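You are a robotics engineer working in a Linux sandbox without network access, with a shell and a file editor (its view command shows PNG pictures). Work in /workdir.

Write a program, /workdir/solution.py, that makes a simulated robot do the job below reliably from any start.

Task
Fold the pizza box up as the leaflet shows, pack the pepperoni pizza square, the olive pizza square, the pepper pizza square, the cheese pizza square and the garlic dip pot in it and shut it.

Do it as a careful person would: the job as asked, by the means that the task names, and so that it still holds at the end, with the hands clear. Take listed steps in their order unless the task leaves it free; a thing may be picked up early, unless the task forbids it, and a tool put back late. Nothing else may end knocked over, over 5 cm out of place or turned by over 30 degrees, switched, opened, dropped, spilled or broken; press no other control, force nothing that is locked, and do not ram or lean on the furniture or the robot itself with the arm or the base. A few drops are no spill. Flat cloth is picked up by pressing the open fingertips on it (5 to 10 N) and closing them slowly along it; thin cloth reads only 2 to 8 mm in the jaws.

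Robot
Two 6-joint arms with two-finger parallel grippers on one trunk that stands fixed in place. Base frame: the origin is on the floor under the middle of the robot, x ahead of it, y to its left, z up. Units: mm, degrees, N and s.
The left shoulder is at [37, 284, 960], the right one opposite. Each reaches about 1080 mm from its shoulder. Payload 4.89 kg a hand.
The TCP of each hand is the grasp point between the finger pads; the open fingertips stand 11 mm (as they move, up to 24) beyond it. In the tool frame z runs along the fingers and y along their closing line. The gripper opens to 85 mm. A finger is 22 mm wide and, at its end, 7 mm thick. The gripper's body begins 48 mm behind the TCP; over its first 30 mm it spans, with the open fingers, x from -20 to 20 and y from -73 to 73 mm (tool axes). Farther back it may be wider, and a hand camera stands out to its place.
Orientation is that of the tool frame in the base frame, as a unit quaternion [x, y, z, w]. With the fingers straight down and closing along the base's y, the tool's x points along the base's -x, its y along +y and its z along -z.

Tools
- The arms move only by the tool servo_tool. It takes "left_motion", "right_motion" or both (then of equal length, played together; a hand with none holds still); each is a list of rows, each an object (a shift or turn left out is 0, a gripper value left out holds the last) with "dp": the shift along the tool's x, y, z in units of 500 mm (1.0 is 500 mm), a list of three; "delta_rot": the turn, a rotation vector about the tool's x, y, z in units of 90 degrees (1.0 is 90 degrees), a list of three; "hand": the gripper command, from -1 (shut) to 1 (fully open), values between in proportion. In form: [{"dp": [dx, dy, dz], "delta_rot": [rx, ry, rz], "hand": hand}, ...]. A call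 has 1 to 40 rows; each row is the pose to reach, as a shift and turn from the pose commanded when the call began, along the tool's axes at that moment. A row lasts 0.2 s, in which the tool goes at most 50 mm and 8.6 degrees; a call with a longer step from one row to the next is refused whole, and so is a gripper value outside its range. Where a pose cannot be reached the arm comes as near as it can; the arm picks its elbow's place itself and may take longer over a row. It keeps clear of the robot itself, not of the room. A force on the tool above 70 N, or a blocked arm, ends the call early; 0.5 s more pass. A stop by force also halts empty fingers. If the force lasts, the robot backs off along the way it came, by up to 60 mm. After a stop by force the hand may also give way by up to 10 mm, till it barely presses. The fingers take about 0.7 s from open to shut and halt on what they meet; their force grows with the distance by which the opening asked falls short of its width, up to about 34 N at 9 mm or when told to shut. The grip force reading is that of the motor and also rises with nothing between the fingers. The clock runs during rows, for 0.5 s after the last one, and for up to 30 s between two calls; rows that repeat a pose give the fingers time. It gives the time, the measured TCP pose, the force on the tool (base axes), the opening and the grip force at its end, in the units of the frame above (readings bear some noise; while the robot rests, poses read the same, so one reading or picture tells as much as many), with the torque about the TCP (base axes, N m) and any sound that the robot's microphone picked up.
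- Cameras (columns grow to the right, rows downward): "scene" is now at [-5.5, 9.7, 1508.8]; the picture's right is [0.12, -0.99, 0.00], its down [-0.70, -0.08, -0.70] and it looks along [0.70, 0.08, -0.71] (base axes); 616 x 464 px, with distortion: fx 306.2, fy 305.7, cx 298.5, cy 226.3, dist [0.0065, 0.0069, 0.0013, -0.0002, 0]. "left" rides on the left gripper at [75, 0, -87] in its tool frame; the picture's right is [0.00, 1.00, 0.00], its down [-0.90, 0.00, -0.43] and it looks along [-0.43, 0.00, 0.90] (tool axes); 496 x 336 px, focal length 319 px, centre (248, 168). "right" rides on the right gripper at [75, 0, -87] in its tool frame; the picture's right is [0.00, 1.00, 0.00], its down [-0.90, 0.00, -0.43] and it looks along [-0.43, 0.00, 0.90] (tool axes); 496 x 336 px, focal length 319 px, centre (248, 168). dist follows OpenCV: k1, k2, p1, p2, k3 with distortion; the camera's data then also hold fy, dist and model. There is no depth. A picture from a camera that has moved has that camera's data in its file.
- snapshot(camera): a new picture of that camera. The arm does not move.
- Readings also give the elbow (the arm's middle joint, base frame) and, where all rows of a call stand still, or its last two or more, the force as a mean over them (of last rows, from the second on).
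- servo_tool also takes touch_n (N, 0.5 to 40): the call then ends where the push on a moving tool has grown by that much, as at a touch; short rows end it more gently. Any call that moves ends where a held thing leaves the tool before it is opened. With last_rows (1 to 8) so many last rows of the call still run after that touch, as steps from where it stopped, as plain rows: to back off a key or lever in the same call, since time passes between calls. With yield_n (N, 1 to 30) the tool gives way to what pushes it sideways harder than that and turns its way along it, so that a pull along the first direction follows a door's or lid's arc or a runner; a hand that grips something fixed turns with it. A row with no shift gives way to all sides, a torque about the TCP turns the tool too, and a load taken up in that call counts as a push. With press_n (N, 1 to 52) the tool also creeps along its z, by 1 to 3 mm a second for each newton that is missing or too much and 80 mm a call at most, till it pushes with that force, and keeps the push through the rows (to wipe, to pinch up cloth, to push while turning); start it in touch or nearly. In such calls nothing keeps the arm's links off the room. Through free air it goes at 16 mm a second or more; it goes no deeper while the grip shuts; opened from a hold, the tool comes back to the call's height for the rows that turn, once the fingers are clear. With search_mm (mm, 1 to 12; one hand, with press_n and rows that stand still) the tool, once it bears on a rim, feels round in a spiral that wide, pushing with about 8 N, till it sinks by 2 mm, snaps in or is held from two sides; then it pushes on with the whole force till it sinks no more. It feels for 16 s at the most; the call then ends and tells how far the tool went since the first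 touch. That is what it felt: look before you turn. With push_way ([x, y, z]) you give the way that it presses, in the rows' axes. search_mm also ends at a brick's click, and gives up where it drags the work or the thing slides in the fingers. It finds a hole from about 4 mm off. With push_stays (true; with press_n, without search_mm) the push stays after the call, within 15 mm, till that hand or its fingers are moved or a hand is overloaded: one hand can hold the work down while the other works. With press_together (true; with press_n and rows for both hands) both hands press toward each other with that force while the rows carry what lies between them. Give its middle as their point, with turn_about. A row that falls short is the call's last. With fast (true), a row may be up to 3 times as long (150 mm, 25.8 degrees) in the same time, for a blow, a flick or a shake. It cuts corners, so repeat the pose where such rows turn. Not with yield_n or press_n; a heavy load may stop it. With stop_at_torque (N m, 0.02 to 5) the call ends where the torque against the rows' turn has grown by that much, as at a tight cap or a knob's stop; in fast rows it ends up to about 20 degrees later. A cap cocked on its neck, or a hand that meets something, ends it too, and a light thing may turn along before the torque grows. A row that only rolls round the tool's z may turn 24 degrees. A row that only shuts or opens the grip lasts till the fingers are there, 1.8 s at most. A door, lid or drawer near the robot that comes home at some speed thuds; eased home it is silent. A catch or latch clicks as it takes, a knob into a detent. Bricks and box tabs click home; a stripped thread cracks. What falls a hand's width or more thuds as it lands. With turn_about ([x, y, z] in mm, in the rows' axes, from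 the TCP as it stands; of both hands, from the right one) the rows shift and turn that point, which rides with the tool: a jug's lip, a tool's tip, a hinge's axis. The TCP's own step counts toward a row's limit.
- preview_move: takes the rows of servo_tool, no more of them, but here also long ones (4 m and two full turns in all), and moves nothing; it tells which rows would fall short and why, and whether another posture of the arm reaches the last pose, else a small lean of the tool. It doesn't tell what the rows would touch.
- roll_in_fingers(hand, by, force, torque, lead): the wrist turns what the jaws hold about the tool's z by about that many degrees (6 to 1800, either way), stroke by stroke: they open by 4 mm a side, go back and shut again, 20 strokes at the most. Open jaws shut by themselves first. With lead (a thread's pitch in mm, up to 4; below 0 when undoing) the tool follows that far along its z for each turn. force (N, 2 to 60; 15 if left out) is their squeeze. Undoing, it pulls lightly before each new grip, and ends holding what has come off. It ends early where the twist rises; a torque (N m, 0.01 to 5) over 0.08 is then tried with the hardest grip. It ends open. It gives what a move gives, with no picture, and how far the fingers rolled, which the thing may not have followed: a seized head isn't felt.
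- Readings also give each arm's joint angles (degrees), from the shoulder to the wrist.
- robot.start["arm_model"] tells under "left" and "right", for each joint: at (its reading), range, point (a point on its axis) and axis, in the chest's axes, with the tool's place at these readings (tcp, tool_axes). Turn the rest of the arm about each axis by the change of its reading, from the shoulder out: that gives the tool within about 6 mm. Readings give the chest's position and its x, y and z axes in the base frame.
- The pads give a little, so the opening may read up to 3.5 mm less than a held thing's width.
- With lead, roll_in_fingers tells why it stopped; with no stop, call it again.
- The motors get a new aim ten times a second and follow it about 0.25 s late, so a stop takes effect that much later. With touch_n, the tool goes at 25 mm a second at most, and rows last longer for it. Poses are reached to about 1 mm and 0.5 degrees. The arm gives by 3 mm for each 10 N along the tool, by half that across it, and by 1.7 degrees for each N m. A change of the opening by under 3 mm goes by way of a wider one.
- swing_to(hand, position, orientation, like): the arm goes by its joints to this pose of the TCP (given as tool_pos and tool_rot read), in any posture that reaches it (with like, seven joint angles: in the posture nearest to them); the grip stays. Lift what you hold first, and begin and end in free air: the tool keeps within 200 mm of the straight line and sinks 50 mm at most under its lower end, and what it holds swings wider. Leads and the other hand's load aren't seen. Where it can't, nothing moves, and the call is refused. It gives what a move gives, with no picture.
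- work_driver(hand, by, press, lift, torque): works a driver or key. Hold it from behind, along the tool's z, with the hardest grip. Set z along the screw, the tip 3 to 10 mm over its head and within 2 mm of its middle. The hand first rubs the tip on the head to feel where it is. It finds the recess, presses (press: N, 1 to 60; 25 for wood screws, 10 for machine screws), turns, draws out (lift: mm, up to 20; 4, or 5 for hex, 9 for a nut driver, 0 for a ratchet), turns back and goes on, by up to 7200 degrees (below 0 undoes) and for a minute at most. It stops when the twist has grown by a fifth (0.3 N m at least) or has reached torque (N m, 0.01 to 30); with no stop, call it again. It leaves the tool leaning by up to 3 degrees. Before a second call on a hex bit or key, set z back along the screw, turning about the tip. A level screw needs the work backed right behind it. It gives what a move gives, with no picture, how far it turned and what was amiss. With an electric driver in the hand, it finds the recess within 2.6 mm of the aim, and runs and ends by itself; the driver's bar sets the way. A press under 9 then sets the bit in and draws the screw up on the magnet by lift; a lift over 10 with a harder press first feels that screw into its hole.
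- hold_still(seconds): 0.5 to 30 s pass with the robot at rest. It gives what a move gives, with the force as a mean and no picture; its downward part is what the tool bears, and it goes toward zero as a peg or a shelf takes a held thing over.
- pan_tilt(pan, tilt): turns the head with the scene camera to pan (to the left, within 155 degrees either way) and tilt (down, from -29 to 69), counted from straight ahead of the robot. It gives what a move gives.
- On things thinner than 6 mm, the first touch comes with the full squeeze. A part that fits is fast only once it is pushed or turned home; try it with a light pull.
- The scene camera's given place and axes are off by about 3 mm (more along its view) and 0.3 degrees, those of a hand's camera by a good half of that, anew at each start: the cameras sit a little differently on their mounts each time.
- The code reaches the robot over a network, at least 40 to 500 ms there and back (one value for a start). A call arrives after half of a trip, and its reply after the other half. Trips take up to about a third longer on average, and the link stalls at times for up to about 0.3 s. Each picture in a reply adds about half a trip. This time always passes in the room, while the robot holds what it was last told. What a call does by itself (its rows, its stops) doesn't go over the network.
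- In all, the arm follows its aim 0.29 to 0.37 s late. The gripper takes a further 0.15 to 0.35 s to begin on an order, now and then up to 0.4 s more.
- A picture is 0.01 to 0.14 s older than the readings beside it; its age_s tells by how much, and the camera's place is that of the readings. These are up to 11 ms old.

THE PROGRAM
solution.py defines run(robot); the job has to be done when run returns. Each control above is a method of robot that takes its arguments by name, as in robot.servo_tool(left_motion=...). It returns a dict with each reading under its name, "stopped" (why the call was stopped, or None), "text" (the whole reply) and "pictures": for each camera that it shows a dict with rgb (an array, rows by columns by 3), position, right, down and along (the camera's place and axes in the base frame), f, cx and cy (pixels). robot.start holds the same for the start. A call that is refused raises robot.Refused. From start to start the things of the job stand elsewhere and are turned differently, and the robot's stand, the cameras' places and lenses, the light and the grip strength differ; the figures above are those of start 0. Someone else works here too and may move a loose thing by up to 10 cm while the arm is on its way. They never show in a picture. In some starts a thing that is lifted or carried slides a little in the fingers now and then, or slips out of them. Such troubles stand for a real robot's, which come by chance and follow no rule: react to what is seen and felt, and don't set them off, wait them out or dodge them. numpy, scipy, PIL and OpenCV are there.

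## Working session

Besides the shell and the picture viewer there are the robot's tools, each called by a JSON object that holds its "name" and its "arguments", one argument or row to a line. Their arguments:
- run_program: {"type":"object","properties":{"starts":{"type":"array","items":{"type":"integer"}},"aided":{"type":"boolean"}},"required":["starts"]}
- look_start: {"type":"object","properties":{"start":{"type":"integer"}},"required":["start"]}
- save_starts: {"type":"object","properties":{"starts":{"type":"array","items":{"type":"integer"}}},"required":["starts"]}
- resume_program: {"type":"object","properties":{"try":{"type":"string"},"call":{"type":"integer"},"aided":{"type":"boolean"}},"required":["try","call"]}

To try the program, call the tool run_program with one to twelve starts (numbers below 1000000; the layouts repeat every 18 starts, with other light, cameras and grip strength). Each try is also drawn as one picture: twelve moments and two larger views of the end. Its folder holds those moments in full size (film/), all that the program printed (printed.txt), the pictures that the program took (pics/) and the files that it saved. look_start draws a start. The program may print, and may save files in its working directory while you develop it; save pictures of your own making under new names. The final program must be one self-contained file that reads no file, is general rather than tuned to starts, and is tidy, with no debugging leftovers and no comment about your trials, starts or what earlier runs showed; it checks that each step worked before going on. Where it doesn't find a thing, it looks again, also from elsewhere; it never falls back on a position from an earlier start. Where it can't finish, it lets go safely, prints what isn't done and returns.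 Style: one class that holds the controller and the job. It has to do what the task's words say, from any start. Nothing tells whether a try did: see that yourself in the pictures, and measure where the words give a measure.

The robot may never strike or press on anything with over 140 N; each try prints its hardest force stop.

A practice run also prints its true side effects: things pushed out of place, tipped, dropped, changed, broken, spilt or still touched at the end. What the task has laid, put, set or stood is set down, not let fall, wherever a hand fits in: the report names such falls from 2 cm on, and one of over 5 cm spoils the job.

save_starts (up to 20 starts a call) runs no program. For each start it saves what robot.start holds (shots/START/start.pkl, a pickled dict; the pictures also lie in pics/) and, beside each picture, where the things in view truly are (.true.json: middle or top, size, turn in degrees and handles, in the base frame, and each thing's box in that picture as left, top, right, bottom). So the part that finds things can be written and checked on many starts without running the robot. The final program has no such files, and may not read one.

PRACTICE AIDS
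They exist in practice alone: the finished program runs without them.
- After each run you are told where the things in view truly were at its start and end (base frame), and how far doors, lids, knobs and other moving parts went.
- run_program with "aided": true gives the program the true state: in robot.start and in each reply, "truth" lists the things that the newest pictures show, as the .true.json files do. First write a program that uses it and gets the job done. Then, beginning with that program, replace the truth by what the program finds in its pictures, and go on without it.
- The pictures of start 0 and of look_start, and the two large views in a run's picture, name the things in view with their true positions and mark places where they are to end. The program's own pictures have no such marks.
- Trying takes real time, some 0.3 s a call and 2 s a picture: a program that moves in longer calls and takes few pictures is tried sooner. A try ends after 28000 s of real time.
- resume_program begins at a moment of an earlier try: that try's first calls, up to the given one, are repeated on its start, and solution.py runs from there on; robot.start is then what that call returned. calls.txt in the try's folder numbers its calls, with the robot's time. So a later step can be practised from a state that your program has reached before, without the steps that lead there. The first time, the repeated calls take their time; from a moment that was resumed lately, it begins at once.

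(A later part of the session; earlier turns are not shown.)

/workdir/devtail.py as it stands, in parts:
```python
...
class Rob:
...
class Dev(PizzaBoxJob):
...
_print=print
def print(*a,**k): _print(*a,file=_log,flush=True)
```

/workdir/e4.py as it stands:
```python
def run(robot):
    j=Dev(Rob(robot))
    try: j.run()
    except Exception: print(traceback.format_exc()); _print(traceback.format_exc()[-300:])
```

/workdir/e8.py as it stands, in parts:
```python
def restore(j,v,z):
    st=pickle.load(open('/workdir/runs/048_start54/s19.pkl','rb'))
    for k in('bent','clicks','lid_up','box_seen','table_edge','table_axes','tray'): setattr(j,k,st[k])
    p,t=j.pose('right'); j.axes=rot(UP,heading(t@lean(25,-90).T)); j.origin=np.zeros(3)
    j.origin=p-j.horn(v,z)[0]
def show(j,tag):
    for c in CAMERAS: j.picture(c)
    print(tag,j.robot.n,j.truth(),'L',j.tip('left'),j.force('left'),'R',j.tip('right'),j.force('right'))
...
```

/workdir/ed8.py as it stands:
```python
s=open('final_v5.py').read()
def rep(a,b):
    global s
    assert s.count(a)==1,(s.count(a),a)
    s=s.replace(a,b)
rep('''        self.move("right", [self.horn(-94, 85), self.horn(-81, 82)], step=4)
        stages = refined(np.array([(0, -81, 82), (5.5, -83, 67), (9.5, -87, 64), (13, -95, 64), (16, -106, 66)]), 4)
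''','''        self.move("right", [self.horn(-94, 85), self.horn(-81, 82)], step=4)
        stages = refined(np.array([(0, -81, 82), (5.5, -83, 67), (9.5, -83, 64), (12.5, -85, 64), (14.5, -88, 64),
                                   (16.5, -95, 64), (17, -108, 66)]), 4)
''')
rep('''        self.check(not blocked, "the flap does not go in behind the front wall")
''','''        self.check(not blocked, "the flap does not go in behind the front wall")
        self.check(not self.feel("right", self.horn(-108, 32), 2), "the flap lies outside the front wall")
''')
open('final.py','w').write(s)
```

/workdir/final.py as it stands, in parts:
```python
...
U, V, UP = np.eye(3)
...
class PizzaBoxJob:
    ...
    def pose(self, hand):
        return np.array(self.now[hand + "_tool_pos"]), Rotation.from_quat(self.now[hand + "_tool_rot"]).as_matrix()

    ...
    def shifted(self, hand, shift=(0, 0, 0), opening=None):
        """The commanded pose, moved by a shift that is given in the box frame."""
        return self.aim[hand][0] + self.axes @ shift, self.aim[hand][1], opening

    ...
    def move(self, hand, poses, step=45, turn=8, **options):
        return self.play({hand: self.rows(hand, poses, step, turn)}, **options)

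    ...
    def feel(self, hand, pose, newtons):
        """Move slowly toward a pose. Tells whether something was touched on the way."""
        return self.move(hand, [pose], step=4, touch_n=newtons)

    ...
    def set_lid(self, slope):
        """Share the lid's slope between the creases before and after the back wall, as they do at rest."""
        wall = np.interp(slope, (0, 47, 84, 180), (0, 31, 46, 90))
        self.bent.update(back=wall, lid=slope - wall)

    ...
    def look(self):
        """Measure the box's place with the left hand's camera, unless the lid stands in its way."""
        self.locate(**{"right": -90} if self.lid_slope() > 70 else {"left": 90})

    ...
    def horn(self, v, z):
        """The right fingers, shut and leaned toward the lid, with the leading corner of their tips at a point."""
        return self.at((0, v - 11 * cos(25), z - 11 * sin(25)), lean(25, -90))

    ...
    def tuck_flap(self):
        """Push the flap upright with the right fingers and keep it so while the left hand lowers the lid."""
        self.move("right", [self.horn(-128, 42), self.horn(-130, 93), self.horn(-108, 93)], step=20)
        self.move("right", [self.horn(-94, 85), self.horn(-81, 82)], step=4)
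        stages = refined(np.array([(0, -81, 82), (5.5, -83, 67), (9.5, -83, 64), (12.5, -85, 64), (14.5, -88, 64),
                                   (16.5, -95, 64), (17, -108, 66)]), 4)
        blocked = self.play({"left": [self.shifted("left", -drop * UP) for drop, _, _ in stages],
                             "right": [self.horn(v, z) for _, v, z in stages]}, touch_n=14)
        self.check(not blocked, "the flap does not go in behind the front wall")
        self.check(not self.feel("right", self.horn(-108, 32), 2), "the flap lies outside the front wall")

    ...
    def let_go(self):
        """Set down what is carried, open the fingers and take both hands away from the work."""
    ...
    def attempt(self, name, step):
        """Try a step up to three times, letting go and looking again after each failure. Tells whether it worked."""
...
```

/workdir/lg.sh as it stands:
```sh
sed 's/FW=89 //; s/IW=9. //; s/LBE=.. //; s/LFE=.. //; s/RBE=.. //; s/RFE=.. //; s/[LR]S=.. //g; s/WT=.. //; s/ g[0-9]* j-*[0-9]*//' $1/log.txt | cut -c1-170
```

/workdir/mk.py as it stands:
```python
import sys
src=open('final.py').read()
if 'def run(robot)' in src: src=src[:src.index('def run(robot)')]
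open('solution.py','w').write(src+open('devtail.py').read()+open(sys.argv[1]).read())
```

```bash
cd /workdir; grep -h "tuck_flap" runs/048_*/log.txt | grep -c "held thing"; sed -i "s/^''','''        self.move(\"right\", \[self.horn(-94, 85), self.horn(-81, 82)\], step=4)/''','''        self.move(\"right\", [self.horn(-94, 85), self.horn(-82, 80)], step=4)/; s/refined(np.array(\[(0, -81, 82), (5.5, -83, 67), (9.5, -83, 64)/refined(np.array([(0, -82, 80), (5.5, -83, 67), (9.5, -83, 64)/; s/(17, -108, 66)/(17, -110, 66)/; s/self.horn(-108, 32)/self.horn(-110, 32)/" ed8.py; python3 ed8.py; grep -n "def tuck_flap" -A10 final.py
cat > e9.py <<'EOF'
exec(open('/workdir/e8.py').read().split('def run')[0])
DV,DZ=3,-4.5
def run(robot):
    j=Dev(Rob(robot)); j.WATCH=('tuck_flap',); j.WATCHCAM=('scene','right')
    try:
        if robot.start['time']<680:
            restore(j,-104,39); j.origin=j.origin+j.axes@(0,DV,0.9)
            j.move('left',[j.shifted('left',DZ*UP)]*2,touch_n=40); j.aim['left']=j.pose('left')
            j.set_lid(84); j.tuck_flap()
            print('forced false alarm')
        else:
            restore(j,-106,66); j.set_lid(84); j.move('right',[j.horn(-110,66)]); print('touch',j.feel('right',j.horn(-110,32),2)); show(j,'probed')
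        j.let_go(); show(j,'let go'); j.look()
        j.attempt('shut the box',j.shut); j.let_go()
    except Exception: print(traceback.format_exc()); _print(traceback.format_exc()[-300:])
EOF
python3 mk.py e9.py
```

```text
0
1207:    def tuck_flap(self):
1208-        """Push the flap upright with the right fingers and keep it so while the left hand lowers the lid."""
1209-        self.move("right", [self.horn(-128, 42), self.horn(-130, 93), self.horn(-108, 93)], step=20)
1210-        self.move("right", [self.horn(-94, 85), self.horn(-82, 80)], step=4)
1211-        stages = refined(np.array([(0, -82, 80), (5.5, -83, 67), (9.5, -83, 64), (12.5, -85, 64), (14.5, -88, 64),
1212-                                   (16.5, -95, 64), (17, -110, 66)]), 4)
1213-        blocked = self.play({"left": [self.shifted("left", -drop * UP) for drop, _, _ in stages],
1214-                             "right": [self.horn(v, z) for _, v, z in stages]}, touch_n=14)
1215-        self.check(not blocked, "the flap does not go in behind the front wall")
1216-        self.check(not self.feel("right", self.horn(-110, 32), 2), "the flap lies outside the front wall")
1217-
```

{"name": "resume_program", "arguments": {
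  "try": "049_start108",
  "call": 317,
  "aided": true
}}

```text
start 108: the program ran to its end; ended at 783 s after 60 calls; force stops 0; side effects: none; picture: runs/055_start108/film.png
truly, at the start (base frame, mm): pizza box middle [799.0, 186.0, 741.0], turned 12.0 degrees; pepperoni pizza square middle [854.0, -198.0, 754.0], turned 90.0 degrees; pizza box inside top [798.0, 187.0, 743.0], turned 12.0 degrees; olive pizza square middle [859.0, -110.0, 754.0], turned 85.0 degrees; pepper pizza square middle [754.0, -193.0, 754.0], turned 83.0 degrees; cheese pizza square middle [759.0, -105.0, 754.0], turned 89.0 degrees; garlic dip pot middle [660.0, -144.0, 754.0], turned 87.0 degrees; pizza box left side middle [680.0, 161.0, 741.0], turned to 0.0 degrees (shut 90.0, open 0.0); pizza box left back ear middle [656.0, 284.0, 741.0], turned to 0.0 degrees (shut 90.0, open 0.0); pizza box left front ear middle [706.0, 37.0, 741.0], turned to -0.0 degrees (shut 90.0, open 0.0); pizza box left lid wing middle [640.0, 408.0, 741.0], turned to 0.0 degrees (shut 90.0, open 0.0); pizza box back wall middle [774.0, 309.0, 741.0], turned to -0.0 degrees (shut 90.0, open 0.0); baking tray middle [760.0, -149.0, 744.0], turned 87.0 degrees; pizza box front wall middle [824.0, 62.0, 741.0], turned to -0.0 degrees (shut 90.0, open 0.0); pizza box lid middle [749.0, 427.0, 741.0], turned to 0.0 degrees (shut 90.0, open 0.0); pizza box wall top middle [829.0, 36.0, 741.0], turned to 0.0 degrees (shut 90.0, open 0.0)
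truly, at the end (base frame, mm): pizza box back wall middle [688.0, 223.0, 766.0], turned to 89.6 degrees (shut 90.0, open 0.0)
truly, parts that move: pizza box left side turns from 90 (shut) to 0 (open) degrees: 0 at the start, 0 to 89.4 on the way, 89.4 at the end; pizza box left back ear turns from 90 (shut) to 0 (open) degrees: 0 at the start, 0 to 0 on the way, 0 at the end; pizza box left front ear turns from 90 (shut) to 0 (open) degrees: -0 at the start, -0 to -0 on the way, -0 at the end; pizza box left lid wing turns from 90 (shut) to 0 (open) degrees: 0 at the start, 0 to 97.6 on the way, 97.4 at the end; pizza box back wall turns from 90 (shut) to 0 (open) degrees: -0 at the start, -0 to 90.5 on the way, 89.6 at the end; pizza box front wall turns from 90 (shut) to 0 (open) degrees: -0 at the start, -0 to 89.4 on the way, 89.4 at the end; pizza box lid turns from 90 (shut) to 0 (open) degrees: 0 at the start, 0 to 92.4 on the way, 92.4 at the end; pizza box wall top turns from 90 (shut) to 0 (open) degrees: 0 at the start, 0 to 86.2 on the way, 86.1 at the end
```

{"name": "resume_program", "arguments": {
  "try": "049_start108",
  "call": 320,
  "aided": true
}}

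```text
start 108: the program ran to its end; ended at 778 s after 52 calls; force stops 0; side effects: none; picture: runs/056_start108/film.png
truly, at the start (base frame, mm): pizza box middle [799.0, 186.0, 741.0], turned 12.0 degrees; pepperoni pizza square middle [854.0, -198.0, 754.0], turned 90.0 degrees; pizza box inside top [798.0, 187.0, 743.0], turned 12.0 degrees; olive pizza square middle [859.0, -110.0, 754.0], turned 85.0 degrees; pepper pizza square middle [754.0, -193.0, 754.0], turned 83.0 degrees; cheese pizza square middle [759.0, -105.0, 754.0], turned 89.0 degrees; garlic dip pot middle [660.0, -144.0, 754.0], turned 87.0 degrees; pizza box left side middle [680.0, 161.0, 741.0], turned to 0.0 degrees (shut 90.0, open 0.0); pizza box left back ear middle [656.0, 284.0, 741.0], turned to 0.0 degrees (shut 90.0, open 0.0); pizza box left front ear middle [706.0, 37.0, 741.0], turned to -0.0 degrees (shut 90.0, open 0.0); pizza box left lid wing middle [640.0, 408.0, 741.0], turned to 0.0 degrees (shut 90.0, open 0.0); pizza box back wall middle [774.0, 309.0, 741.0], turned to -0.0 degrees (shut 90.0, open 0.0); baking tray middle [760.0, -149.0, 744.0], turned 87.0 degrees; pizza box front wall middle [824.0, 62.0, 741.0], turned to -0.0 degrees (shut 90.0, open 0.0); pizza box lid middle [749.0, 427.0, 741.0], turned to 0.0 degrees (shut 90.0, open 0.0); pizza box wall top middle [829.0, 36.0, 741.0], turned to 0.0 degrees (shut 90.0, open 0.0)
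truly, at the end (base frame, mm): pizza box middle [704.0, 121.0, 741.0], turned 8.0 degrees; olive pizza square middle [644.0, 164.0, 753.0], turned -171.0 degrees; cheese pizza square middle [661.0, 71.0, 753.0], turned -172.0 degrees; pizza box left back ear middle [621.0, 209.0, 766.0], turned to 89.6 degrees (shut 90.0, open 0.0); pizza box back wall middle [689.0, 223.0, 766.0], turned to 87.5 degrees (shut 90.0, open 0.0)
truly, parts that move: pizza box left side turns from 90 (shut) to 0 (open) degrees: 0 at the start, 0 to 89.6 on the way, 89.6 at the end; pizza box left back ear turns from 90 (shut) to 0 (open) degrees: 0 at the start, 0 to 89.7 on the way, 89.6 at the end; pizza box left front ear turns from 90 (shut) to 0 (open) degrees: -0 at the start, -0 to -0 on the way, -0 at the end; pizza box left lid wing turns from 90 (shut) to 0 (open) degrees: 0 at the start, 0 to 97.3 on the way, 94.7 at the end; pizza box back wall turns from 90 (shut) to 0 (open) degrees: -0 at the start, -0 to 90.5 on the way, 87.5 at the end; pizza box front wall turns from 90 (shut) to 0 (open) degrees: -0 at the start, -0 to 89.4 on the way, 89.4 at the end; pizza box lid turns from 90 (shut) to 0 (open) degrees: 0 at the start, 0 to 94.4 on the way, 94.4 at the end; pizza box wall top turns from 90 (shut) to 0 (open) degrees: 0 at the start, 0 to 85.9 on the way, 85.4 at the end
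```

```bash
cd /workdir; sh lg.sh runs/055_start108 | grep -v "park\|rise" | cut -c1-130; echo; sh lg.sh runs/056_start108 | grep -v "park\|rise\|back_off" | cut -c1-130
```

```text
#1 677s run:1383 l tip[-0.4 67.7 56.5] e[ 0.4 -0.2  0.1] F[ 0.6 -0.6  2.3] w73 
#2 680s tuck_flap:1209 r tip[  -0.3 -117.5   88.8] e[-0.3  0.4  0.4] F[0.5 0.6 0.7] w0 
      -> err[ 1.1  3.6 -0.   0.1] BW=90 LLW=98 L=75 LF=61 WT=86
#5 684s tuck_flap:1210 r tip[  0.8 -93.9  76.5] e[ 0.8 -1.9  1.2] F[-0.3 -5.4  1.7] w0 
      -> err[ 1.1 -3.4 -0.   0.1] BW=90 LLW=98 L=76 LF=104 RLW=97 WT=86
#8 691s tuck_flap:1213 l tip[ 0.1 67.4 41.5] e[ 0.5 -0.3  2.4] F[1.2 1.9 3.5] w72 
#8 691s tuck_flap:1213 r tip[  -0.2 -120.5   61.8] e[-0.2 -0.5  0.4] F[ 0.2 -0.4 -0.2] w0 
      -> err[ 1.7  0.5 -0.   0.1] BW=90 LLW=97 L=88 LF=92 RLW=97 WT=86
#11 694s tuck_flap:1216 r tip[   0.2 -120.3   27.3] e[ 0.2 -0.4 -0.1] F[ 1.   0.1 -0.5] w0 
      -> err[ 1.8  1.5 -0.   0.1] BW=90 LLW=97 L=89 LF=91 WT=86
forced false alarm
#14 697s back_off:1260 r tip[  -0.4 -167.5  128.4] e[-0.8 -0.7  1.8] F[-0.4 -0.   0.3] w10 
#17 704s back_off:1260 l tip[ -1.3 103.7 146.5] e[-0.8  0.9 -0.7] F[ 0.5 -0.7 -0.5] w82 
let go 22 err[ 1.8  1.5 -0.   0.1] BW=90 L [-170.1  322.8  339.9] [-0.3 -0.7 -0.5] R [-289.9 -504.8  338.2] [-1.1  0.1 -0.1]
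#23 712s locate:527 r tip[  1.  -49.2 191.8] e[ 1.1 -1.6  0.3] F[ 0.4 -0.4  0.7] w85 
   FIT sr  q=21.0 [703.8 120.7 740. ] 8.4  BW=90 LLW=97 L=90 LF=90 RLW=97 WT=86
   FIT sr  q=13.5 [703.8 121.3 740. ] 8.9  BW=90 LLW=97 L=90 LF=90 RLW=97 WT=86
   LID 111.0
STEP 19 shut the box call 25
#27 721s locate:527 r tip[  2.3 -50.2 191.3] e[ 2.4 -2.6 -0.2] F[-0.3 -0.1  0. ] w85 
   FIT sr  q=10.8 [703.5 122.8 740. ] 8.9  BW=90 LLW=97 L=90 LF=90 RLW=97 WT=86
   FIT sr  q=10.8 [703.5 122.8 740. ] 8.9  BW=90 LLW=97 L=90 LF=90 RLW=97 WT=86
   LID 130.5
#30 724s swing_lid:1196 r tip[  -1.1 -138.8   35. ] e[-1.1  1.1  0.6] F[ 0.9 -0.1  0.5] w0 
#31 726s swing_lid:1197 l tip[  1.4 349.3 149.3] e[ 1.5 -0.7 -0.7] F[-0.1 -0.2 -0.1] w0 
#32 728s swing_lid:1198 l tip[ -2.4 205.8  39. ] e[-2.4 -0.5 -0.7] F[-0.5 -0.8 -0.2] w0 
#33 730s swing_lid:1199 r tip[   0.1 -114.1   36.1] e[ 0.2 -0.2  1.7] F[-0.6 -0.2  0.5] w0 
#34 735s swing_lid:1204 l tip[ 1.  71.2 58.6] e[1.  0.4 0.3] F[ 0.1 -0.6 -0.7] w72 
#35 737s tuck_flap:1209 r tip[   0.5 -118.    88.5] e[ 0.6 -0.1  0.1] F[-0.2 -0.3  0.1] w0 
      -> err[ 0.5 -0.2 -0.   0.9] BW=90 LLW=97 L=90 LF=90 RLW=97 WT=86
#38 740s tuck_flap:1210 r tip[  0.5 -91.1  76.1] e[0.5 0.8 0.7] F[ 0.4 -0.5  0.4] w0 
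      -> err[ 0.5 -0.2 -0.   0.9] BW=90 LLW=97 L=90 LF=90 RLW=97 WT=86
#41 747s tuck_flap:1213 l tip[ 0.2 71.8 42.2] e[-0.3  0.8  0.7] F[ 0.3 -1.3 -0.3] w72 
#41 747s tuck_flap:1213 r tip[  -0.3 -120.2   61.5] e[-0.3 -0.3  0.1] F[-0.2  0.4  0.2] w0 
      -> err[ 0.5 -0.2 -0.   0.9] BW=90 LLW=97 L=90 LF=90 RLW=97 WT=86
#44 750s tuck_flap:1216 r tip[   0.2 -119.7   27.3] e[ 0.3  0.2 -0.1] F[ 0.1 -0.2 -0.3] w0 
      -> err[ 0.5 -0.2 -0.   0.9] BW=90 LLW=97 L=90 LF=90 WT=86
#47 753s shut:1223 r tip[  0.2 -70.1  95.3] e[ 0.2 -0.1 -0.1] F[-0.2 -0.4  0.1] w0 
#48 757s shut:1224 r tip[  0.  -69.3  49. ] e[0.  0.5 5.6] F[-3.3 -0.2  9.7] w0 
#49 760s shut:1226 l tip[  1.7  72.6 142.6] e[ 1.2  0.5 -2.2] F[ 0.1 -0.6  0.9] w82 
#52 769s shut:1229 r tip[ -0.3 -70.9  49.1] e[-0.3 -0.8  5.8] F[-0.7 -1.   0.1] w0 TOUCH
   AFTER 19 err[ 0.5 -0.2 -0.   0.9] BW=90 LLW=97 L=92 LF=88 WT=86
#55 773s back_off:1260 r tip[   1.2 -115.   208.3] e[ 2.8 -0.7 -1.6] F[-0.1 -0.5 -0.1] w10 
#58 780s back_off:1260 l tip[  1.1 107.1 248.9] e[-1.  -0.3  1. ] F[ 0.8 -0.   0.1] w85 

#1 687s run:1387 r tip[  -0.4 -120.2   60.3] e[-0.4 -0.3 -1.1] F[-1.  -0.3  0.1] w0 
#2 689s run:1387 r tip[   1.4 -120.    39. ] e[ 1.3 -0.1 11.6] F[-0.7 -0.7 -0.1] w0 TOUCH
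touch True
probed 5 err[ 0.8 -1.3  1.1  0. ] BW=90 LLW=97 L=84 LF=58 RLW=97 L [ 1.1 70.6 44.3] [-0.9 -0.1  0.4] R [   1.4 -120.    39. ] [-0.
let go 14 err[ 0.9 -0.3  1.1  0. ] BW=53 LLW=97 L=52 LF=57 RLW=97 L [-169.9  326.   337.8] [ 0.1 -0.1 -0.4] R [-288.  -501.9  338.
#15 708s locate:527 r tip[  2.  -49.5 189.6] e[ 2.1 -1.8 -1.8] F[ 0.4  0.5 -0.5] w85 
   FIT sr  q=19.5 [703.9 119.7 741.1] 8.2 err[1.  0.6 1.1 0.2] LLW=97 L=52 LF=57 RLW=97 WT=86
   FIT sr  q=0.0 [699.9  84.9 741.1] 7.8 err[ -7.6 -33.3   1.1  -0.2] LLW=97 L=52 LF=57 RLW=97 WT=86
   LID 105.0
STEP 19 shut the box call 17
#19 716s locate:527 r tip[  2.6 -50.5 190.6] e[ 2.6 -2.8 -0.8] F[-0.7  0.1  0.5] w85 
   FIT sr  q=14.2 [703.8 119.8 741.1] 8.2 err[0.9 0.6 1.1 0.2] LLW=97 L=52 LF=57 RLW=97 WT=86
   FIT sr  q=14.2 [703.8 119.8 741.1] 8.2 err[0.9 0.6 1.1 0.2] LLW=97 L=52 LF=57 RLW=97 WT=86
   LID 105.0
#22 719s swing_lid:1196 r tip[   0.3 -139.2   35.2] e[0.3 0.8 0.9] F[-0.6 -1.  -0.2] w0 
#23 722s swing_lid:1197 l tip[  1.7 349.4 149.5] e[ 1.6 -0.6 -0.6] F[-0.8  0.5 -0.3] w0 
#24 723s swing_lid:1198 l tip[ -1.4 205.7  39.4] e[-1.4 -0.5 -0.4] F[ 0.6 -0.2  0.2] w0 
#25 725s swing_lid:1199 r tip[   0.3 -113.9   35.4] e[0.3 0.1 1.1] F[-0.1 -0.5  0.6] w0 
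#26 730s swing_lid:1204 l tip[ 0.5 71.7 59.1] e[0.5 0.8 0.9] F[-0.3 -0.1  0.7] w72 
#27 732s tuck_flap:1209 r tip[   0.8 -118.6   89.3] e[ 0.8 -0.6  1. ] F[0.2 0.1 0.9] w0 
      -> err[-0.1  0.8  1.1  0.2] BW=86 LLW=95 L=77 LF=57 RLW=95 WT=86
#30 736s tuck_flap:1210 r tip[  1.  -92.5  76. ] e[ 0.9 -0.4  0.7] F[-0.8 -3.3  2. ] w0 
      -> err[ 0.6 -1.3  1.1  0.2] BW=86 LLW=95 L=78 LF=100 RLW=95 WT=86
#33 742s tuck_flap:1213 l tip[ 0.4 71.1 43.4] e[ 0.2 -0.2  1.4] F[0.9 0.6 3.7] w73 
#33 742s tuck_flap:1213 r tip[   0.7 -120.2   61.6] e[ 0.7 -0.3  0.3] F[-0.2  0.  -0.2] w0 
      -> err[ 0.6 -1.3  1.1  0.2] BW=87 LLW=95 L=88 LF=90 RLW=95 WT=86
#36 745s tuck_flap:1216 r tip[   1.  -119.9   26.8] e[ 0.9  0.1 -0.5] F[-0.2 -0.5 -0.3] w0 
      -> err[ 0.6 -1.3  1.1  0.2] BW=87 LLW=95 L=89 LF=90 RLW=95 WT=86
#39 748s shut:1223 r tip[  0.8 -69.5  94.8] e[ 0.8  0.5 -0.5] F[ 0.1 -0.9  0.4] w0 
#40 752s shut:1224 r tip[ -0.2 -70.2  47.8] e[-0.2 -0.2  4.4] F[-2.  -0.1  8.1] w0 
#41 754s shut:1226 l tip[  1.2  72.7 142.5] e[ 0.9  0.3 -2.7] F[-0.2  0.8  0.4] w82 
#44 764s shut:1229 r tip[  0.4 -70.6  48. ] e[ 0.3 -0.6  4.7] F[ 0.6 -0.4  0.8] w0 TOUCH
   AFTER 19 err[-0.4 -1.2  1.1  0.2] BW=88 LLW=95 L=94 LF=85 RLW=95 WT=85
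```

```bash
cd /workdir; cp final.py final_v6.py; python3 mk.py e4.py
```

```text
(no output)
```

{"name": "run_program", "arguments": {
  "starts": [113,201,202,203,204,205,206,207,208,209,210,211],
  "aided": true
}}

```text
start 113: the program ran to its end; ended at 760 s after 356 calls; force stops 0; side effects: none; picture: runs/057_start113/film.png
truly, at the start (base frame, mm): pizza box middle [746.0, 267.0, 741.0], turned -51.0 degrees; pepperoni pizza square middle [476.0, 10.0, 754.0], turned -129.0 degrees; pizza box inside top [747.0, 268.0, 743.0], turned -51.0 degrees; olive pizza square middle [417.0, -55.0, 754.0], turned -134.0 degrees; pepper pizza square middle [550.0, -56.0, 754.0], turned -136.0 degrees; cheese pizza square middle [491.0, -122.0, 754.0], turned -130.0 degrees; garlic dip pot middle [593.0, -154.0, 754.0], turned -132.0 degrees; pizza box left side middle [669.0, 361.0, 741.0], turned to 0.0 degrees (shut 90.0, open 0.0); pizza box left back ear middle [767.0, 440.0, 741.0], turned to 0.0 degrees (shut 90.0, open 0.0); pizza box left front ear middle [571.0, 280.0, 741.0], turned to -0.0 degrees (shut 90.0, open 0.0); pizza box back wall middle [843.0, 347.0, 741.0], turned to -0.0 degrees (shut 90.0, open 0.0); pizza box left lid wing middle [869.0, 511.0, 741.0], turned to 0.0 degrees (shut 90.0, open 0.0); pizza box front wall middle [648.0, 188.0, 741.0], turned to -0.0 degrees (shut 90.0, open 0.0); pizza box lid middle [936.0, 423.0, 741.0], turned to 0.0 degrees (shut 90.0, open 0.0); pizza box wall top middle [627.0, 170.0, 741.0], turned to 0.0 degrees (shut 90.0, open 0.0); baking tray middle [519.0, -87.0, 744.0], turned -132.0 degrees
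truly, at the end (base frame, mm): pizza box middle [656.0, 193.0, 741.0], turned 10.0 degrees; pepperoni pizza square middle [695.0, 253.0, 753.0], turned 9.0 degrees; pizza box inside top [656.0, 195.0, 743.0], turned 10.0 degrees; olive pizza square middle [596.0, 233.0, 753.0], turned 10.0 degrees; pepper pizza square middle [713.0, 159.0, 753.0], turned 10.0 degrees; cheese pizza square middle [613.0, 141.0, 753.0], turned 10.0 degrees; garlic dip pot middle [652.0, 198.0, 753.0], turned -148.0 degrees; pizza box left back ear middle [570.0, 278.0, 766.0], turned to 89.4 degrees (shut 90.0, open 0.0); pizza box back wall middle [638.0, 294.0, 766.0], turned to 87.7 degrees (shut 90.0, open 0.0); pizza box right back ear middle [707.0, 302.0, 766.0], turned to 89.4 degrees (shut 90.0, open 0.0); pizza box left lid wing middle [567.0, 181.0, 767.0], turned to 97.1 degrees (shut 90.0, open 0.0); pizza box lid middle [655.0, 200.0, 786.0], turned to 94.2 degrees (shut 90.0, open 0.0); pizza box left side middle [561.0, 176.0, 766.0], turned to 89.5 degrees (shut 90.0, open 0.0)
truly, parts that move: pizza box left side turns from 90 (shut) to 0 (open) degrees: 0 at the start, 0 to 145.8 on the way, 89.5 at the end; pizza box left back ear turns from 90 (shut) to 0 (open) degrees: 0 at the start, -26.5 to 163.3 on the way, 89.4 at the end; pizza box left front ear turns from 90 (shut) to 0 (open) degrees: -0 at the start, -26.5 to 163.5 on the way, 89.6 at the end; pizza box back wall turns from 90 (shut) to 0 (open) degrees: -0 at the start, -0.5 to 90.5 on the way, 87.7 at the end; pizza box left lid wing turns from 90 (shut) to 0 (open) degrees: 0 at the start, 0 to 172 on the way, 97.1 at the end; pizza box front wall turns from 90 (shut) to 0 (open) degrees: -0 at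 the start, -0.2 to 92.5 on the way, 89.4 at the end; pizza box lid turns from 90 (shut) to 0 (open) degrees: 0 at the start, -0.3 to 94.2 on the way, 94.2 at the end; pizza box wall top turns from 90 (shut) to 0 (open) degrees: 0 at the start, 0 to 89.4 on the way, 88.3 at the end

start 201: the program ran to its end; ended at 792 s after 376 calls; force stops 0; side effects: none; picture: runs/057_start201/film.png
truly, at the start (base frame, mm): pizza box middle [806.0, 244.0, 741.0], turned 15.0 degrees; pepperoni pizza square middle [886.0, -174.0, 754.0], turned 107.0 degrees; pizza box inside top [805.0, 246.0, 743.0], turned 15.0 degrees; olive pizza square middle [864.0, -89.0, 754.0], turned 102.0 degrees; pepper pizza square middle [789.0, -198.0, 754.0], turned 100.0 degrees; cheese pizza square middle [767.0, -113.0, 754.0], turned 106.0 degrees; garlic dip pot middle [684.0, -179.0, 754.0], turned 104.0 degrees; pizza box left side middle [689.0, 214.0, 741.0], turned to 0.0 degrees (shut 90.0, open 0.0); pizza box left back ear middle [658.0, 335.0, 741.0], turned to 0.0 degrees (shut 90.0, open 0.0); pizza box left front ear middle [721.0, 91.0, 741.0], turned to -0.0 degrees (shut 90.0, open 0.0); baking tray middle [781.0, -155.0, 744.0], turned 104.0 degrees; pizza box left lid wing middle [635.0, 458.0, 741.0], turned to 0.0 degrees (shut 90.0, open 0.0); pizza box back wall middle [774.0, 366.0, 741.0], turned to -0.0 degrees (shut 90.0, open 0.0); pizza box front wall middle [837.0, 123.0, 741.0], turned to -0.0 degrees (shut 90.0, open 0.0); pizza box lid middle [744.0, 483.0, 741.0], turned to 0.0 degrees (shut 90.0, open 0.0); pizza box wall top middle [844.0, 96.0, 741.0], turned to -0.0 degrees (shut 90.0, open 0.0)
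truly, at the end (base frame, mm): pizza box middle [700.0, 136.0, 741.0], turned 11.0 degrees; pepperoni pizza square middle [740.0, 196.0, 753.0], turned -170.0 degrees; pizza box inside top [700.0, 137.0, 743.0], turned 11.0 degrees; olive pizza square middle [640.0, 177.0, 753.0], turned -169.0 degrees; pepper pizza square middle [759.0, 100.0, 753.0], turned -171.0 degrees; cheese pizza square middle [659.0, 80.0, 753.0], turned -169.0 degrees; garlic dip pot middle [699.0, 139.0, 753.0], turned 93.0 degrees; pizza box left back ear middle [614.0, 219.0, 766.0], turned to 89.5 degrees (shut 90.0, open 0.0); pizza box back wall middle [682.0, 236.0, 766.0], turned to 87.5 degrees (shut 90.0, open 0.0)
truly, parts that move: pizza box left side turns from 90 (shut) to 0 (open) degrees: 0 at the start, 0 to 145.8 on the way, 89.6 at the end; pizza box left back ear turns from 90 (shut) to 0 (open) degrees: 0 at the start, -26.4 to 164.3 on the way, 89.5 at the end; pizza box left front ear turns from 90 (shut) to 0 (open) degrees: -0 at the start, -26.4 to 163.3 on the way, 89.6 at the end; pizza box left lid wing turns from 90 (shut) to 0 (open) degrees: 0 at the start, -0.1 to 172 on the way, 96.4 at the end; pizza box back wall turns from 90 (shut) to 0 (open) degrees: -0 at the start, -0.2 to 90.5 on the way, 87.5 at the end; pizza box front wall turns from 90 (shut) to 0 (open) degrees: -0 at the start, -0.2 to 92.4 on the way, 89.4 at the end; pizza box lid turns from 90 (shut) to 0 (open) degrees: 0 at the start, -0.1 to 94.4 on the way, 94.4 at the end; pizza box wall top turns from 90 (shut) to 0 (open) degrees: -0 at the start, -0 to 90.1 on the way, 88.8 at the end
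706s #340 the flap does not go in behind the front wall

start 202: the program ran to its end; ended at 652 s after 355 calls; force stops 0; side effects: none; picture: runs/057_start202/film.png
truly, at the start (base frame, mm): pizza box middle [733.0, 188.0, 741.0], turned -7.0 degrees; pepperoni pizza square middle [505.0, -167.0, 754.0], turned 40.0 degrees; pizza box inside top [733.0, 190.0, 743.0], turned -7.0 degrees; olive pizza square middle [576.0, -115.0, 754.0], turned 35.0 degrees; pepper pizza square middle [446.0, -87.0, 754.0], turned 33.0 degrees; cheese pizza square middle [517.0, -34.0, 754.0], turned 39.0 degrees; garlic dip pot middle [423.0, 17.0, 754.0], turned 37.0 degrees; pizza box left back ear middle [629.0, 328.0, 741.0], turned to 0.0 degrees (shut 90.0, open 0.0); pizza box left side middle [613.0, 204.0, 741.0], turned to 0.0 degrees (shut 90.0, open 0.0); pizza box back wall middle [748.0, 313.0, 741.0], turned to -0.0 degrees (shut 90.0, open 0.0); pizza box left lid wing middle [654.0, 450.0, 741.0], turned to 0.0 degrees (shut 90.0, open 0.0); pizza box left front ear middle [597.0, 77.0, 741.0], turned to 0.0 degrees (shut 90.0, open 0.0); pizza box lid middle [764.0, 433.0, 741.0], turned to -0.0 degrees (shut 90.0, open 0.0); baking tray middle [483.0, -63.0, 744.0], turned 37.0 degrees; pizza box front wall middle [717.0, 64.0, 741.0], turned to -0.0 degrees (shut 90.0, open 0.0); pizza box wall top middle [713.0, 36.0, 741.0], turned to -0.0 degrees (shut 90.0, open 0.0)
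truly, at the end (base frame, mm): pizza box middle [666.0, 201.0, 741.0], turned 9.0 degrees; pepperoni pizza square middle [709.0, 261.0, 753.0], turned 8.0 degrees; pizza box inside top [666.0, 203.0, 743.0], turned 9.0 degrees; olive pizza square middle [608.0, 244.0, 753.0], turned 10.0 degrees; pepper pizza square middle [723.0, 166.0, 753.0], turned 9.0 degrees; cheese pizza square middle [623.0, 150.0, 753.0], turned 9.0 degrees; garlic dip pot middle [662.0, 203.0, 753.0], turned -4.0 degrees; pizza box left back ear middle [582.0, 287.0, 766.0], turned to 89.6 degrees (shut 90.0, open 0.0); pizza box back wall middle [650.0, 303.0, 766.0], turned to 87.5 degrees (shut 90.0, open 0.0); pizza box left lid wing middle [577.0, 191.0, 767.0], turned to 96.4 degrees (shut 90.0, open 0.0); pizza box left side middle [571.0, 186.0, 766.0], turned to 89.6 degrees (shut 90.0, open 0.0); pizza box lid middle [665.0, 208.0, 786.0], turned to 94.4 degrees (shut 90.0, open 0.0); pizza box right back ear middle [719.0, 310.0, 766.0], turned to 89.6 degrees (shut 90.0, open 0.0)
truly, parts that move: pizza box left back ear turns from 90 (shut) to 0 (open) degrees: 0 at the start, -25.2 to 162.6 on the way, 89.6 at the end; pizza box left side turns from 90 (shut) to 0 (open) degrees: 0 at the start, 0 to 145.3 on the way, 89.6 at the end; pizza box back wall turns from 90 (shut) to 0 (open) degrees: -0 at the start, -0 to 90.5 on the way, 87.5 at the end; pizza box left lid wing turns from 90 (shut) to 0 (open) degrees: 0 at the start, -0.2 to 172 on the way, 96.4 at the end; pizza box left front ear turns from 90 (shut) to 0 (open) degrees: 0 at the start, -25.2 to 163.6 on the way, 89.6 at the end; pizza box lid turns from 90 (shut) to 0 (open) degrees: -0 at the start,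 -0.3 to 94.4 on the way, 94.4 at the end; pizza box front wall turns from 90 (shut) to 0 (open) degrees: -0 at the start, -0.2 to 92.7 on the way, 89.4 at the end; pizza box wall top turns from 90 (shut) to 0 (open) degrees: -0 at the start, -0 to 83.9 on the way, 83.3 at the end

start 203: the program ran to its end; ended at 764 s after 355 calls; force stops 0; side effects: none; picture: runs/057_start203/film.png
truly, at the start (base frame, mm): pizza box middle [746.0, 267.0, 741.0], turned -51.0 degrees; pepperoni pizza square middle [476.0, 10.0, 754.0], turned -129.0 degrees; pizza box inside top [747.0, 268.0, 743.0], turned -51.0 degrees; olive pizza square middle [417.0, -55.0, 754.0], turned -134.0 degrees; pepper pizza square middle [550.0, -56.0, 754.0], turned -136.0 degrees; cheese pizza square middle [491.0, -122.0, 754.0], turned -130.0 degrees; garlic dip pot middle [593.0, -154.0, 754.0], turned -132.0 degrees; pizza box left side middle [669.0, 361.0, 741.0], turned to 0.0 degrees (shut 90.0, open 0.0); pizza box left front ear middle [571.0, 280.0, 741.0], turned to -0.0 degrees (shut 90.0, open 0.0); pizza box front wall middle [648.0, 188.0, 741.0], turned to -0.0 degrees (shut 90.0, open 0.0); pizza box wall top middle [627.0, 170.0, 741.0], turned to 0.0 degrees (shut 90.0, open 0.0); pizza box left back ear middle [767.0, 440.0, 741.0], turned to 0.0 degrees (shut 90.0, open 0.0); pizza box back wall middle [843.0, 347.0, 741.0], turned to -0.0 degrees (shut 90.0, open 0.0); pizza box inner wall middle [606.0, 153.0, 741.0], turned to 0.0 degrees (shut 90.0, open 0.0); pizza box right side middle [822.0, 174.0, 741.0], turned to 0.0 degrees (shut 90.0, open 0.0); pizza box right front ear middle [723.0, 93.0, 741.0], turned to -0.0 degrees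 (shut 90.0, open 0.0)
truly, at the end (base frame, mm): pizza box middle [653.0, 196.0, 741.0], turned 8.0 degrees; pepperoni pizza square middle [698.0, 253.0, 753.0], turned 7.0 degrees; pizza box inside top [653.0, 197.0, 743.0], turned 8.0 degrees; olive pizza square middle [595.0, 238.0, 753.0], turned 8.0 degrees; pepper pizza square middle [710.0, 157.0, 753.0], turned 7.0 degrees; cheese pizza square middle [608.0, 142.0, 753.0], turned 8.0 degrees; garlic dip pot middle [652.0, 195.0, 753.0], turned -151.0 degrees; pizza box left back ear middle [571.0, 284.0, 766.0], turned to 89.6 degrees (shut 90.0, open 0.0); pizza box back wall middle [639.0, 297.0, 766.0], turned to 87.5 degrees (shut 90.0, open 0.0); pizza box left lid wing middle [564.0, 188.0, 767.0], turned to 97.3 degrees (shut 90.0, open 0.0); pizza box lid middle [652.0, 203.0, 786.0], turned to 94.4 degrees (shut 90.0, open 0.0); pizza box left side middle [557.0, 183.0, 766.0], turned to 89.6 degrees (shut 90.0, open 0.0); pizza box right back ear middle [709.0, 303.0, 766.0], turned to 89.6 degrees (shut 90.0, open 0.0)
truly, parts that move: pizza box left side turns from 90 (shut) to 0 (open) degrees: 0 at the start, 0 to 145.5 on the way, 89.6 at the end; pizza box left front ear turns from 90 (shut) to 0 (open) degrees: -0 at the start, -25.7 to 164.3 on the way, 89.6 at the end; pizza box front wall turns from 90 (shut) to 0 (open) degrees: -0 at the start, -0.2 to 92.1 on the way, 89.4 at the end; pizza box wall top turns from 90 (shut) to 0 (open) degrees: 0 at the start, 0 to 84.6 on the way, 84.1 at the end; pizza box left back ear turns from 90 (shut) to 0 (open) degrees: 0 at the start, -25.6 to 162.7 on the way, 89.6 at the end; pizza box back wall turns from 90 (shut) to 0 (open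) degrees: -0 at the start, -0.1 to 90.5 on the way, 87.5 at the end; pizza box inner wall turns from 90 (shut) to 0 (open) degrees: 0 at the start, 0 to 122 on the way, 95 at the end; pizza box right side turns from 90 (shut) to 0 (open) degrees: 0 at the start, 0 to 145.5 on the way, 89.6 at the end

start 204: the program ran to its end; ended at 837 s after 354 calls; force stops 0; side effects: none; picture: runs/057_start204/film.png
truly, at the start (base frame, mm): pizza box middle [739.0, 264.0, 741.0], turned 5.0 degrees; pepperoni pizza square middle [716.0, -57.0, 754.0], turned -100.0 degrees; pizza box inside top [739.0, 265.0, 743.0], turned 5.0 degrees; olive pizza square middle [696.0, -143.0, 754.0], turned -105.0 degrees; pepper pizza square middle [814.0, -79.0, 754.0], turned -107.0 degrees; cheese pizza square middle [794.0, -165.0, 754.0], turned -101.0 degrees; garlic dip pot middle [898.0, -144.0, 754.0], turned -103.0 degrees; pizza box left side middle [619.0, 252.0, 741.0], turned to 0.0 degrees (shut 90.0, open 0.0); pizza box left back ear middle [608.0, 377.0, 741.0], turned to 0.0 degrees (shut 90.0, open 0.0); pizza box left front ear middle [631.0, 126.0, 741.0], turned to -0.0 degrees (shut 90.0, open 0.0); pizza box back wall middle [728.0, 389.0, 741.0], turned to -0.0 degrees (shut 90.0, open 0.0); pizza box front wall middle [751.0, 138.0, 741.0], turned to -0.0 degrees (shut 90.0, open 0.0); pizza box wall top middle [753.0, 111.0, 741.0], turned to -0.0 degrees (shut 90.0, open 0.0); pizza box inner wall middle [756.0, 84.0, 741.0], turned to 0.0 degrees (shut 90.0, open 0.0); pizza box left lid wing middle [606.0, 502.0, 741.0], turned to 0.0 degrees (shut 90.0, open 0.0); pizza box right side middle [859.0, 275.0, 741.0],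 turned to 0.0 degrees (shut 90.0, open 0.0)
truly, at the end (base frame, mm): pizza box middle [699.0, 172.0, 741.0], turned 8.0 degrees; pepperoni pizza square middle [739.0, 233.0, 753.0], turned 7.0 degrees; pizza box inside top [699.0, 173.0, 743.0], turned 8.0 degrees; olive pizza square middle [641.0, 214.0, 753.0], turned 9.0 degrees; pepper pizza square middle [754.0, 137.0, 753.0], turned 9.0 degrees; cheese pizza square middle [655.0, 121.0, 753.0], turned 9.0 degrees; garlic dip pot middle [696.0, 174.0, 753.0], turned -112.0 degrees; pizza box left back ear middle [616.0, 259.0, 766.0], turned to 89.4 degrees (shut 90.0, open 0.0); pizza box back wall middle [684.0, 273.0, 766.0], turned to 87.5 degrees (shut 90.0, open 0.0); pizza box left lid wing middle [609.0, 163.0, 767.0], turned to 97.0 degrees (shut 90.0, open 0.0); pizza box left side middle [603.0, 158.0, 766.0], turned to 89.6 degrees (shut 90.0, open 0.0); pizza box right back ear middle [754.0, 279.0, 766.0], turned to 89.4 degrees (shut 90.0, open 0.0); pizza box lid middle [698.0, 179.0, 786.0], turned to 94.4 degrees (shut 90.0, open 0.0)
truly, parts that move: pizza box left side turns from 90 (shut) to 0 (open) degrees: 0 at the start, 0 to 144.6 on the way, 89.6 at the end; pizza box left back ear turns from 90 (shut) to 0 (open) degrees: 0 at the start, -23.2 to 163.9 on the way, 89.4 at the end; pizza box left front ear turns from 90 (shut) to 0 (open) degrees: -0 at the start, -23.2 to 161.4 on the way, 89.6 at the end; pizza box back wall turns from 90 (shut) to 0 (open) degrees: -0 at the start, -0.1 to 90.5 on the way, 87.5 at the end; pizza box front wall turns from 90 (shut) to 0 (open) degrees: -0 at the start, -0.2 to 92.2 on the way, 89.4 at the end; pizza box wall top turns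 from 90 (shut) to 0 (open) degrees: -0 at the start, -0 to 86.5 on the way, 85.9 at the end; pizza box inner wall turns from 90 (shut) to 0 (open) degrees: 0 at the start, 0 to 121.1 on the way, 93.2 at the end; pizza box left lid wing turns from 90 (shut) to 0 (open) degrees: 0 at the start, 0 to 172 on the way, 97 at the end

start 205: the program ran to its end; ended at 703 s after 356 calls; force stops 0; side effects: none; picture: runs/057_start205/film.png
truly, at the start (base frame, mm): pizza box middle [740.0, 178.0, 741.0], turned 5.0 degrees; pepperoni pizza square middle [740.0, -124.0, 754.0], turned -89.0 degrees; pizza box inside top [739.0, 180.0, 743.0], turned 5.0 degrees; olive pizza square middle [738.0, -212.0, 754.0], turned -94.0 degrees; pepper pizza square middle [840.0, -127.0, 754.0], turned -96.0 degrees; cheese pizza square middle [837.0, -215.0, 754.0], turned -90.0 degrees; garlic dip pot middle [936.0, -174.0, 754.0], turned -92.0 degrees; pizza box back wall middle [729.0, 303.0, 741.0], turned to -0.0 degrees (shut 90.0, open 0.0); pizza box left back ear middle [609.0, 293.0, 741.0], turned to 0.0 degrees (shut 90.0, open 0.0); pizza box left side middle [619.0, 168.0, 741.0], turned to 0.0 degrees (shut 90.0, open 0.0); pizza box right back ear middle [849.0, 313.0, 741.0], turned to 0.0 degrees (shut 90.0, open 0.0); pizza box right side middle [860.0, 188.0, 741.0], turned to 0.0 degrees (shut 90.0, open 0.0); pizza box lid middle [719.0, 423.0, 741.0], turned to 0.0 degrees (shut 90.0, open 0.0); pizza box left lid wing middle [608.0, 417.0, 741.0], turned to 0.0 degrees (shut 90.0, open 0.0); pizza box front wall middle [750.0, 53.0, 741.0], turned to -0.0 degrees (shut 90.0, open 0.0); pizza box left front ear middle [630.0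, 41.0, 741.0], turned to -0.0 degrees (shut 90.0, open 0.0)
truly, at the end (base frame, mm): pizza box middle [698.0, 100.0, 741.0], turned 8.0 degrees; pepperoni pizza square middle [740.0, 159.0, 753.0], turned 9.0 degrees; pizza box inside top [698.0, 102.0, 743.0], turned 8.0 degrees; olive pizza square middle [641.0, 144.0, 753.0], turned 9.0 degrees; pepper pizza square middle [755.0, 65.0, 753.0], turned 8.0 degrees; cheese pizza square middle [654.0, 50.0, 753.0], turned 9.0 degrees; garlic dip pot middle [698.0, 105.0, 753.0], turned -99.0 degrees; pizza box left back ear middle [615.0, 187.0, 766.0], turned to 89.5 degrees (shut 90.0, open 0.0); pizza box back wall middle [683.0, 201.0, 766.0], turned to 87.5 degrees (shut 90.0, open 0.0)
truly, parts that move: pizza box back wall turns from 90 (shut) to 0 (open) degrees: -0 at the start, -0 to 90.5 on the way, 87.5 at the end; pizza box left back ear turns from 90 (shut) to 0 (open) degrees: 0 at the start, -23.6 to 162.1 on the way, 89.5 at the end; pizza box left side turns from 90 (shut) to 0 (open) degrees: 0 at the start, 0 to 144.8 on the way, 89.6 at the end; pizza box right back ear turns from 90 (shut) to 0 (open) degrees: 0 at the start, -24.4 to 165.4 on the way, 89.5 at the end; pizza box right side turns from 90 (shut) to 0 (open) degrees: 0 at the start, 0 to 145.1 on the way, 89.6 at the end; pizza box lid turns from 90 (shut) to 0 (open) degrees: 0 at the start, -0.3 to 94.4 on the way, 94.4 at the end; pizza box left lid wing turns from 90 (shut) to 0 (open) degrees: 0 at the start, 0 to 172 on the way, 95.8 at the end; pizza box front wall turns from 90 (shut) to 0 (open) degrees: -0 at the start, -0.2 to 92.6 on the way, 89.4 at the end

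start 206: the program ran to its end; ended at 718 s after 356 calls; force stops 0; side effects: none; picture: runs/057_start206/film.png
truly, at the start (base frame, mm): pizza box middle [755.0, 176.0, 741.0], turned 23.0 degrees; pepperoni pizza square middle [692.0, -109.0, 754.0], turned -89.0 degrees; pizza box inside top [754.0, 178.0, 743.0], turned 23.0 degrees; olive pizza square middle [690.0, -197.0, 754.0], turned -94.0 degrees; pepper pizza square middle [792.0, -112.0, 754.0], turned -96.0 degrees; cheese pizza square middle [790.0, -200.0, 754.0], turned -90.0 degrees; garlic dip pot middle [888.0, -159.0, 754.0], turned -92.0 degrees; pizza box left back ear middle [595.0, 244.0, 741.0], turned to 0.0 degrees (shut 90.0, open 0.0); pizza box back wall middle [705.0, 292.0, 741.0], turned to -0.0 degrees (shut 90.0, open 0.0); pizza box left side middle [644.0, 129.0, 741.0], turned to 0.0 degrees (shut 90.0, open 0.0); pizza box left lid wing middle [555.0, 363.0, 741.0], turned to 0.0 degrees (shut 90.0, open 0.0); pizza box lid middle [658.0, 403.0, 741.0], turned to -0.0 degrees (shut 90.0, open 0.0); pizza box right back ear middle [816.0, 339.0, 741.0], turned to 0.0 degrees (shut 90.0, open 0.0); pizza box right side middle [866.0, 224.0, 741.0], turned to 0.0 degrees (shut 90.0, open 0.0); pizza box left front ear middle [694.0, 12.0, 741.0], turned to -0.0 degrees (shut 90.0, open 0.0); pizza box right lid wing middle [759.0, 450.0, 741.0], turned to 0.0 degrees (shut 90.0, open 0.0)
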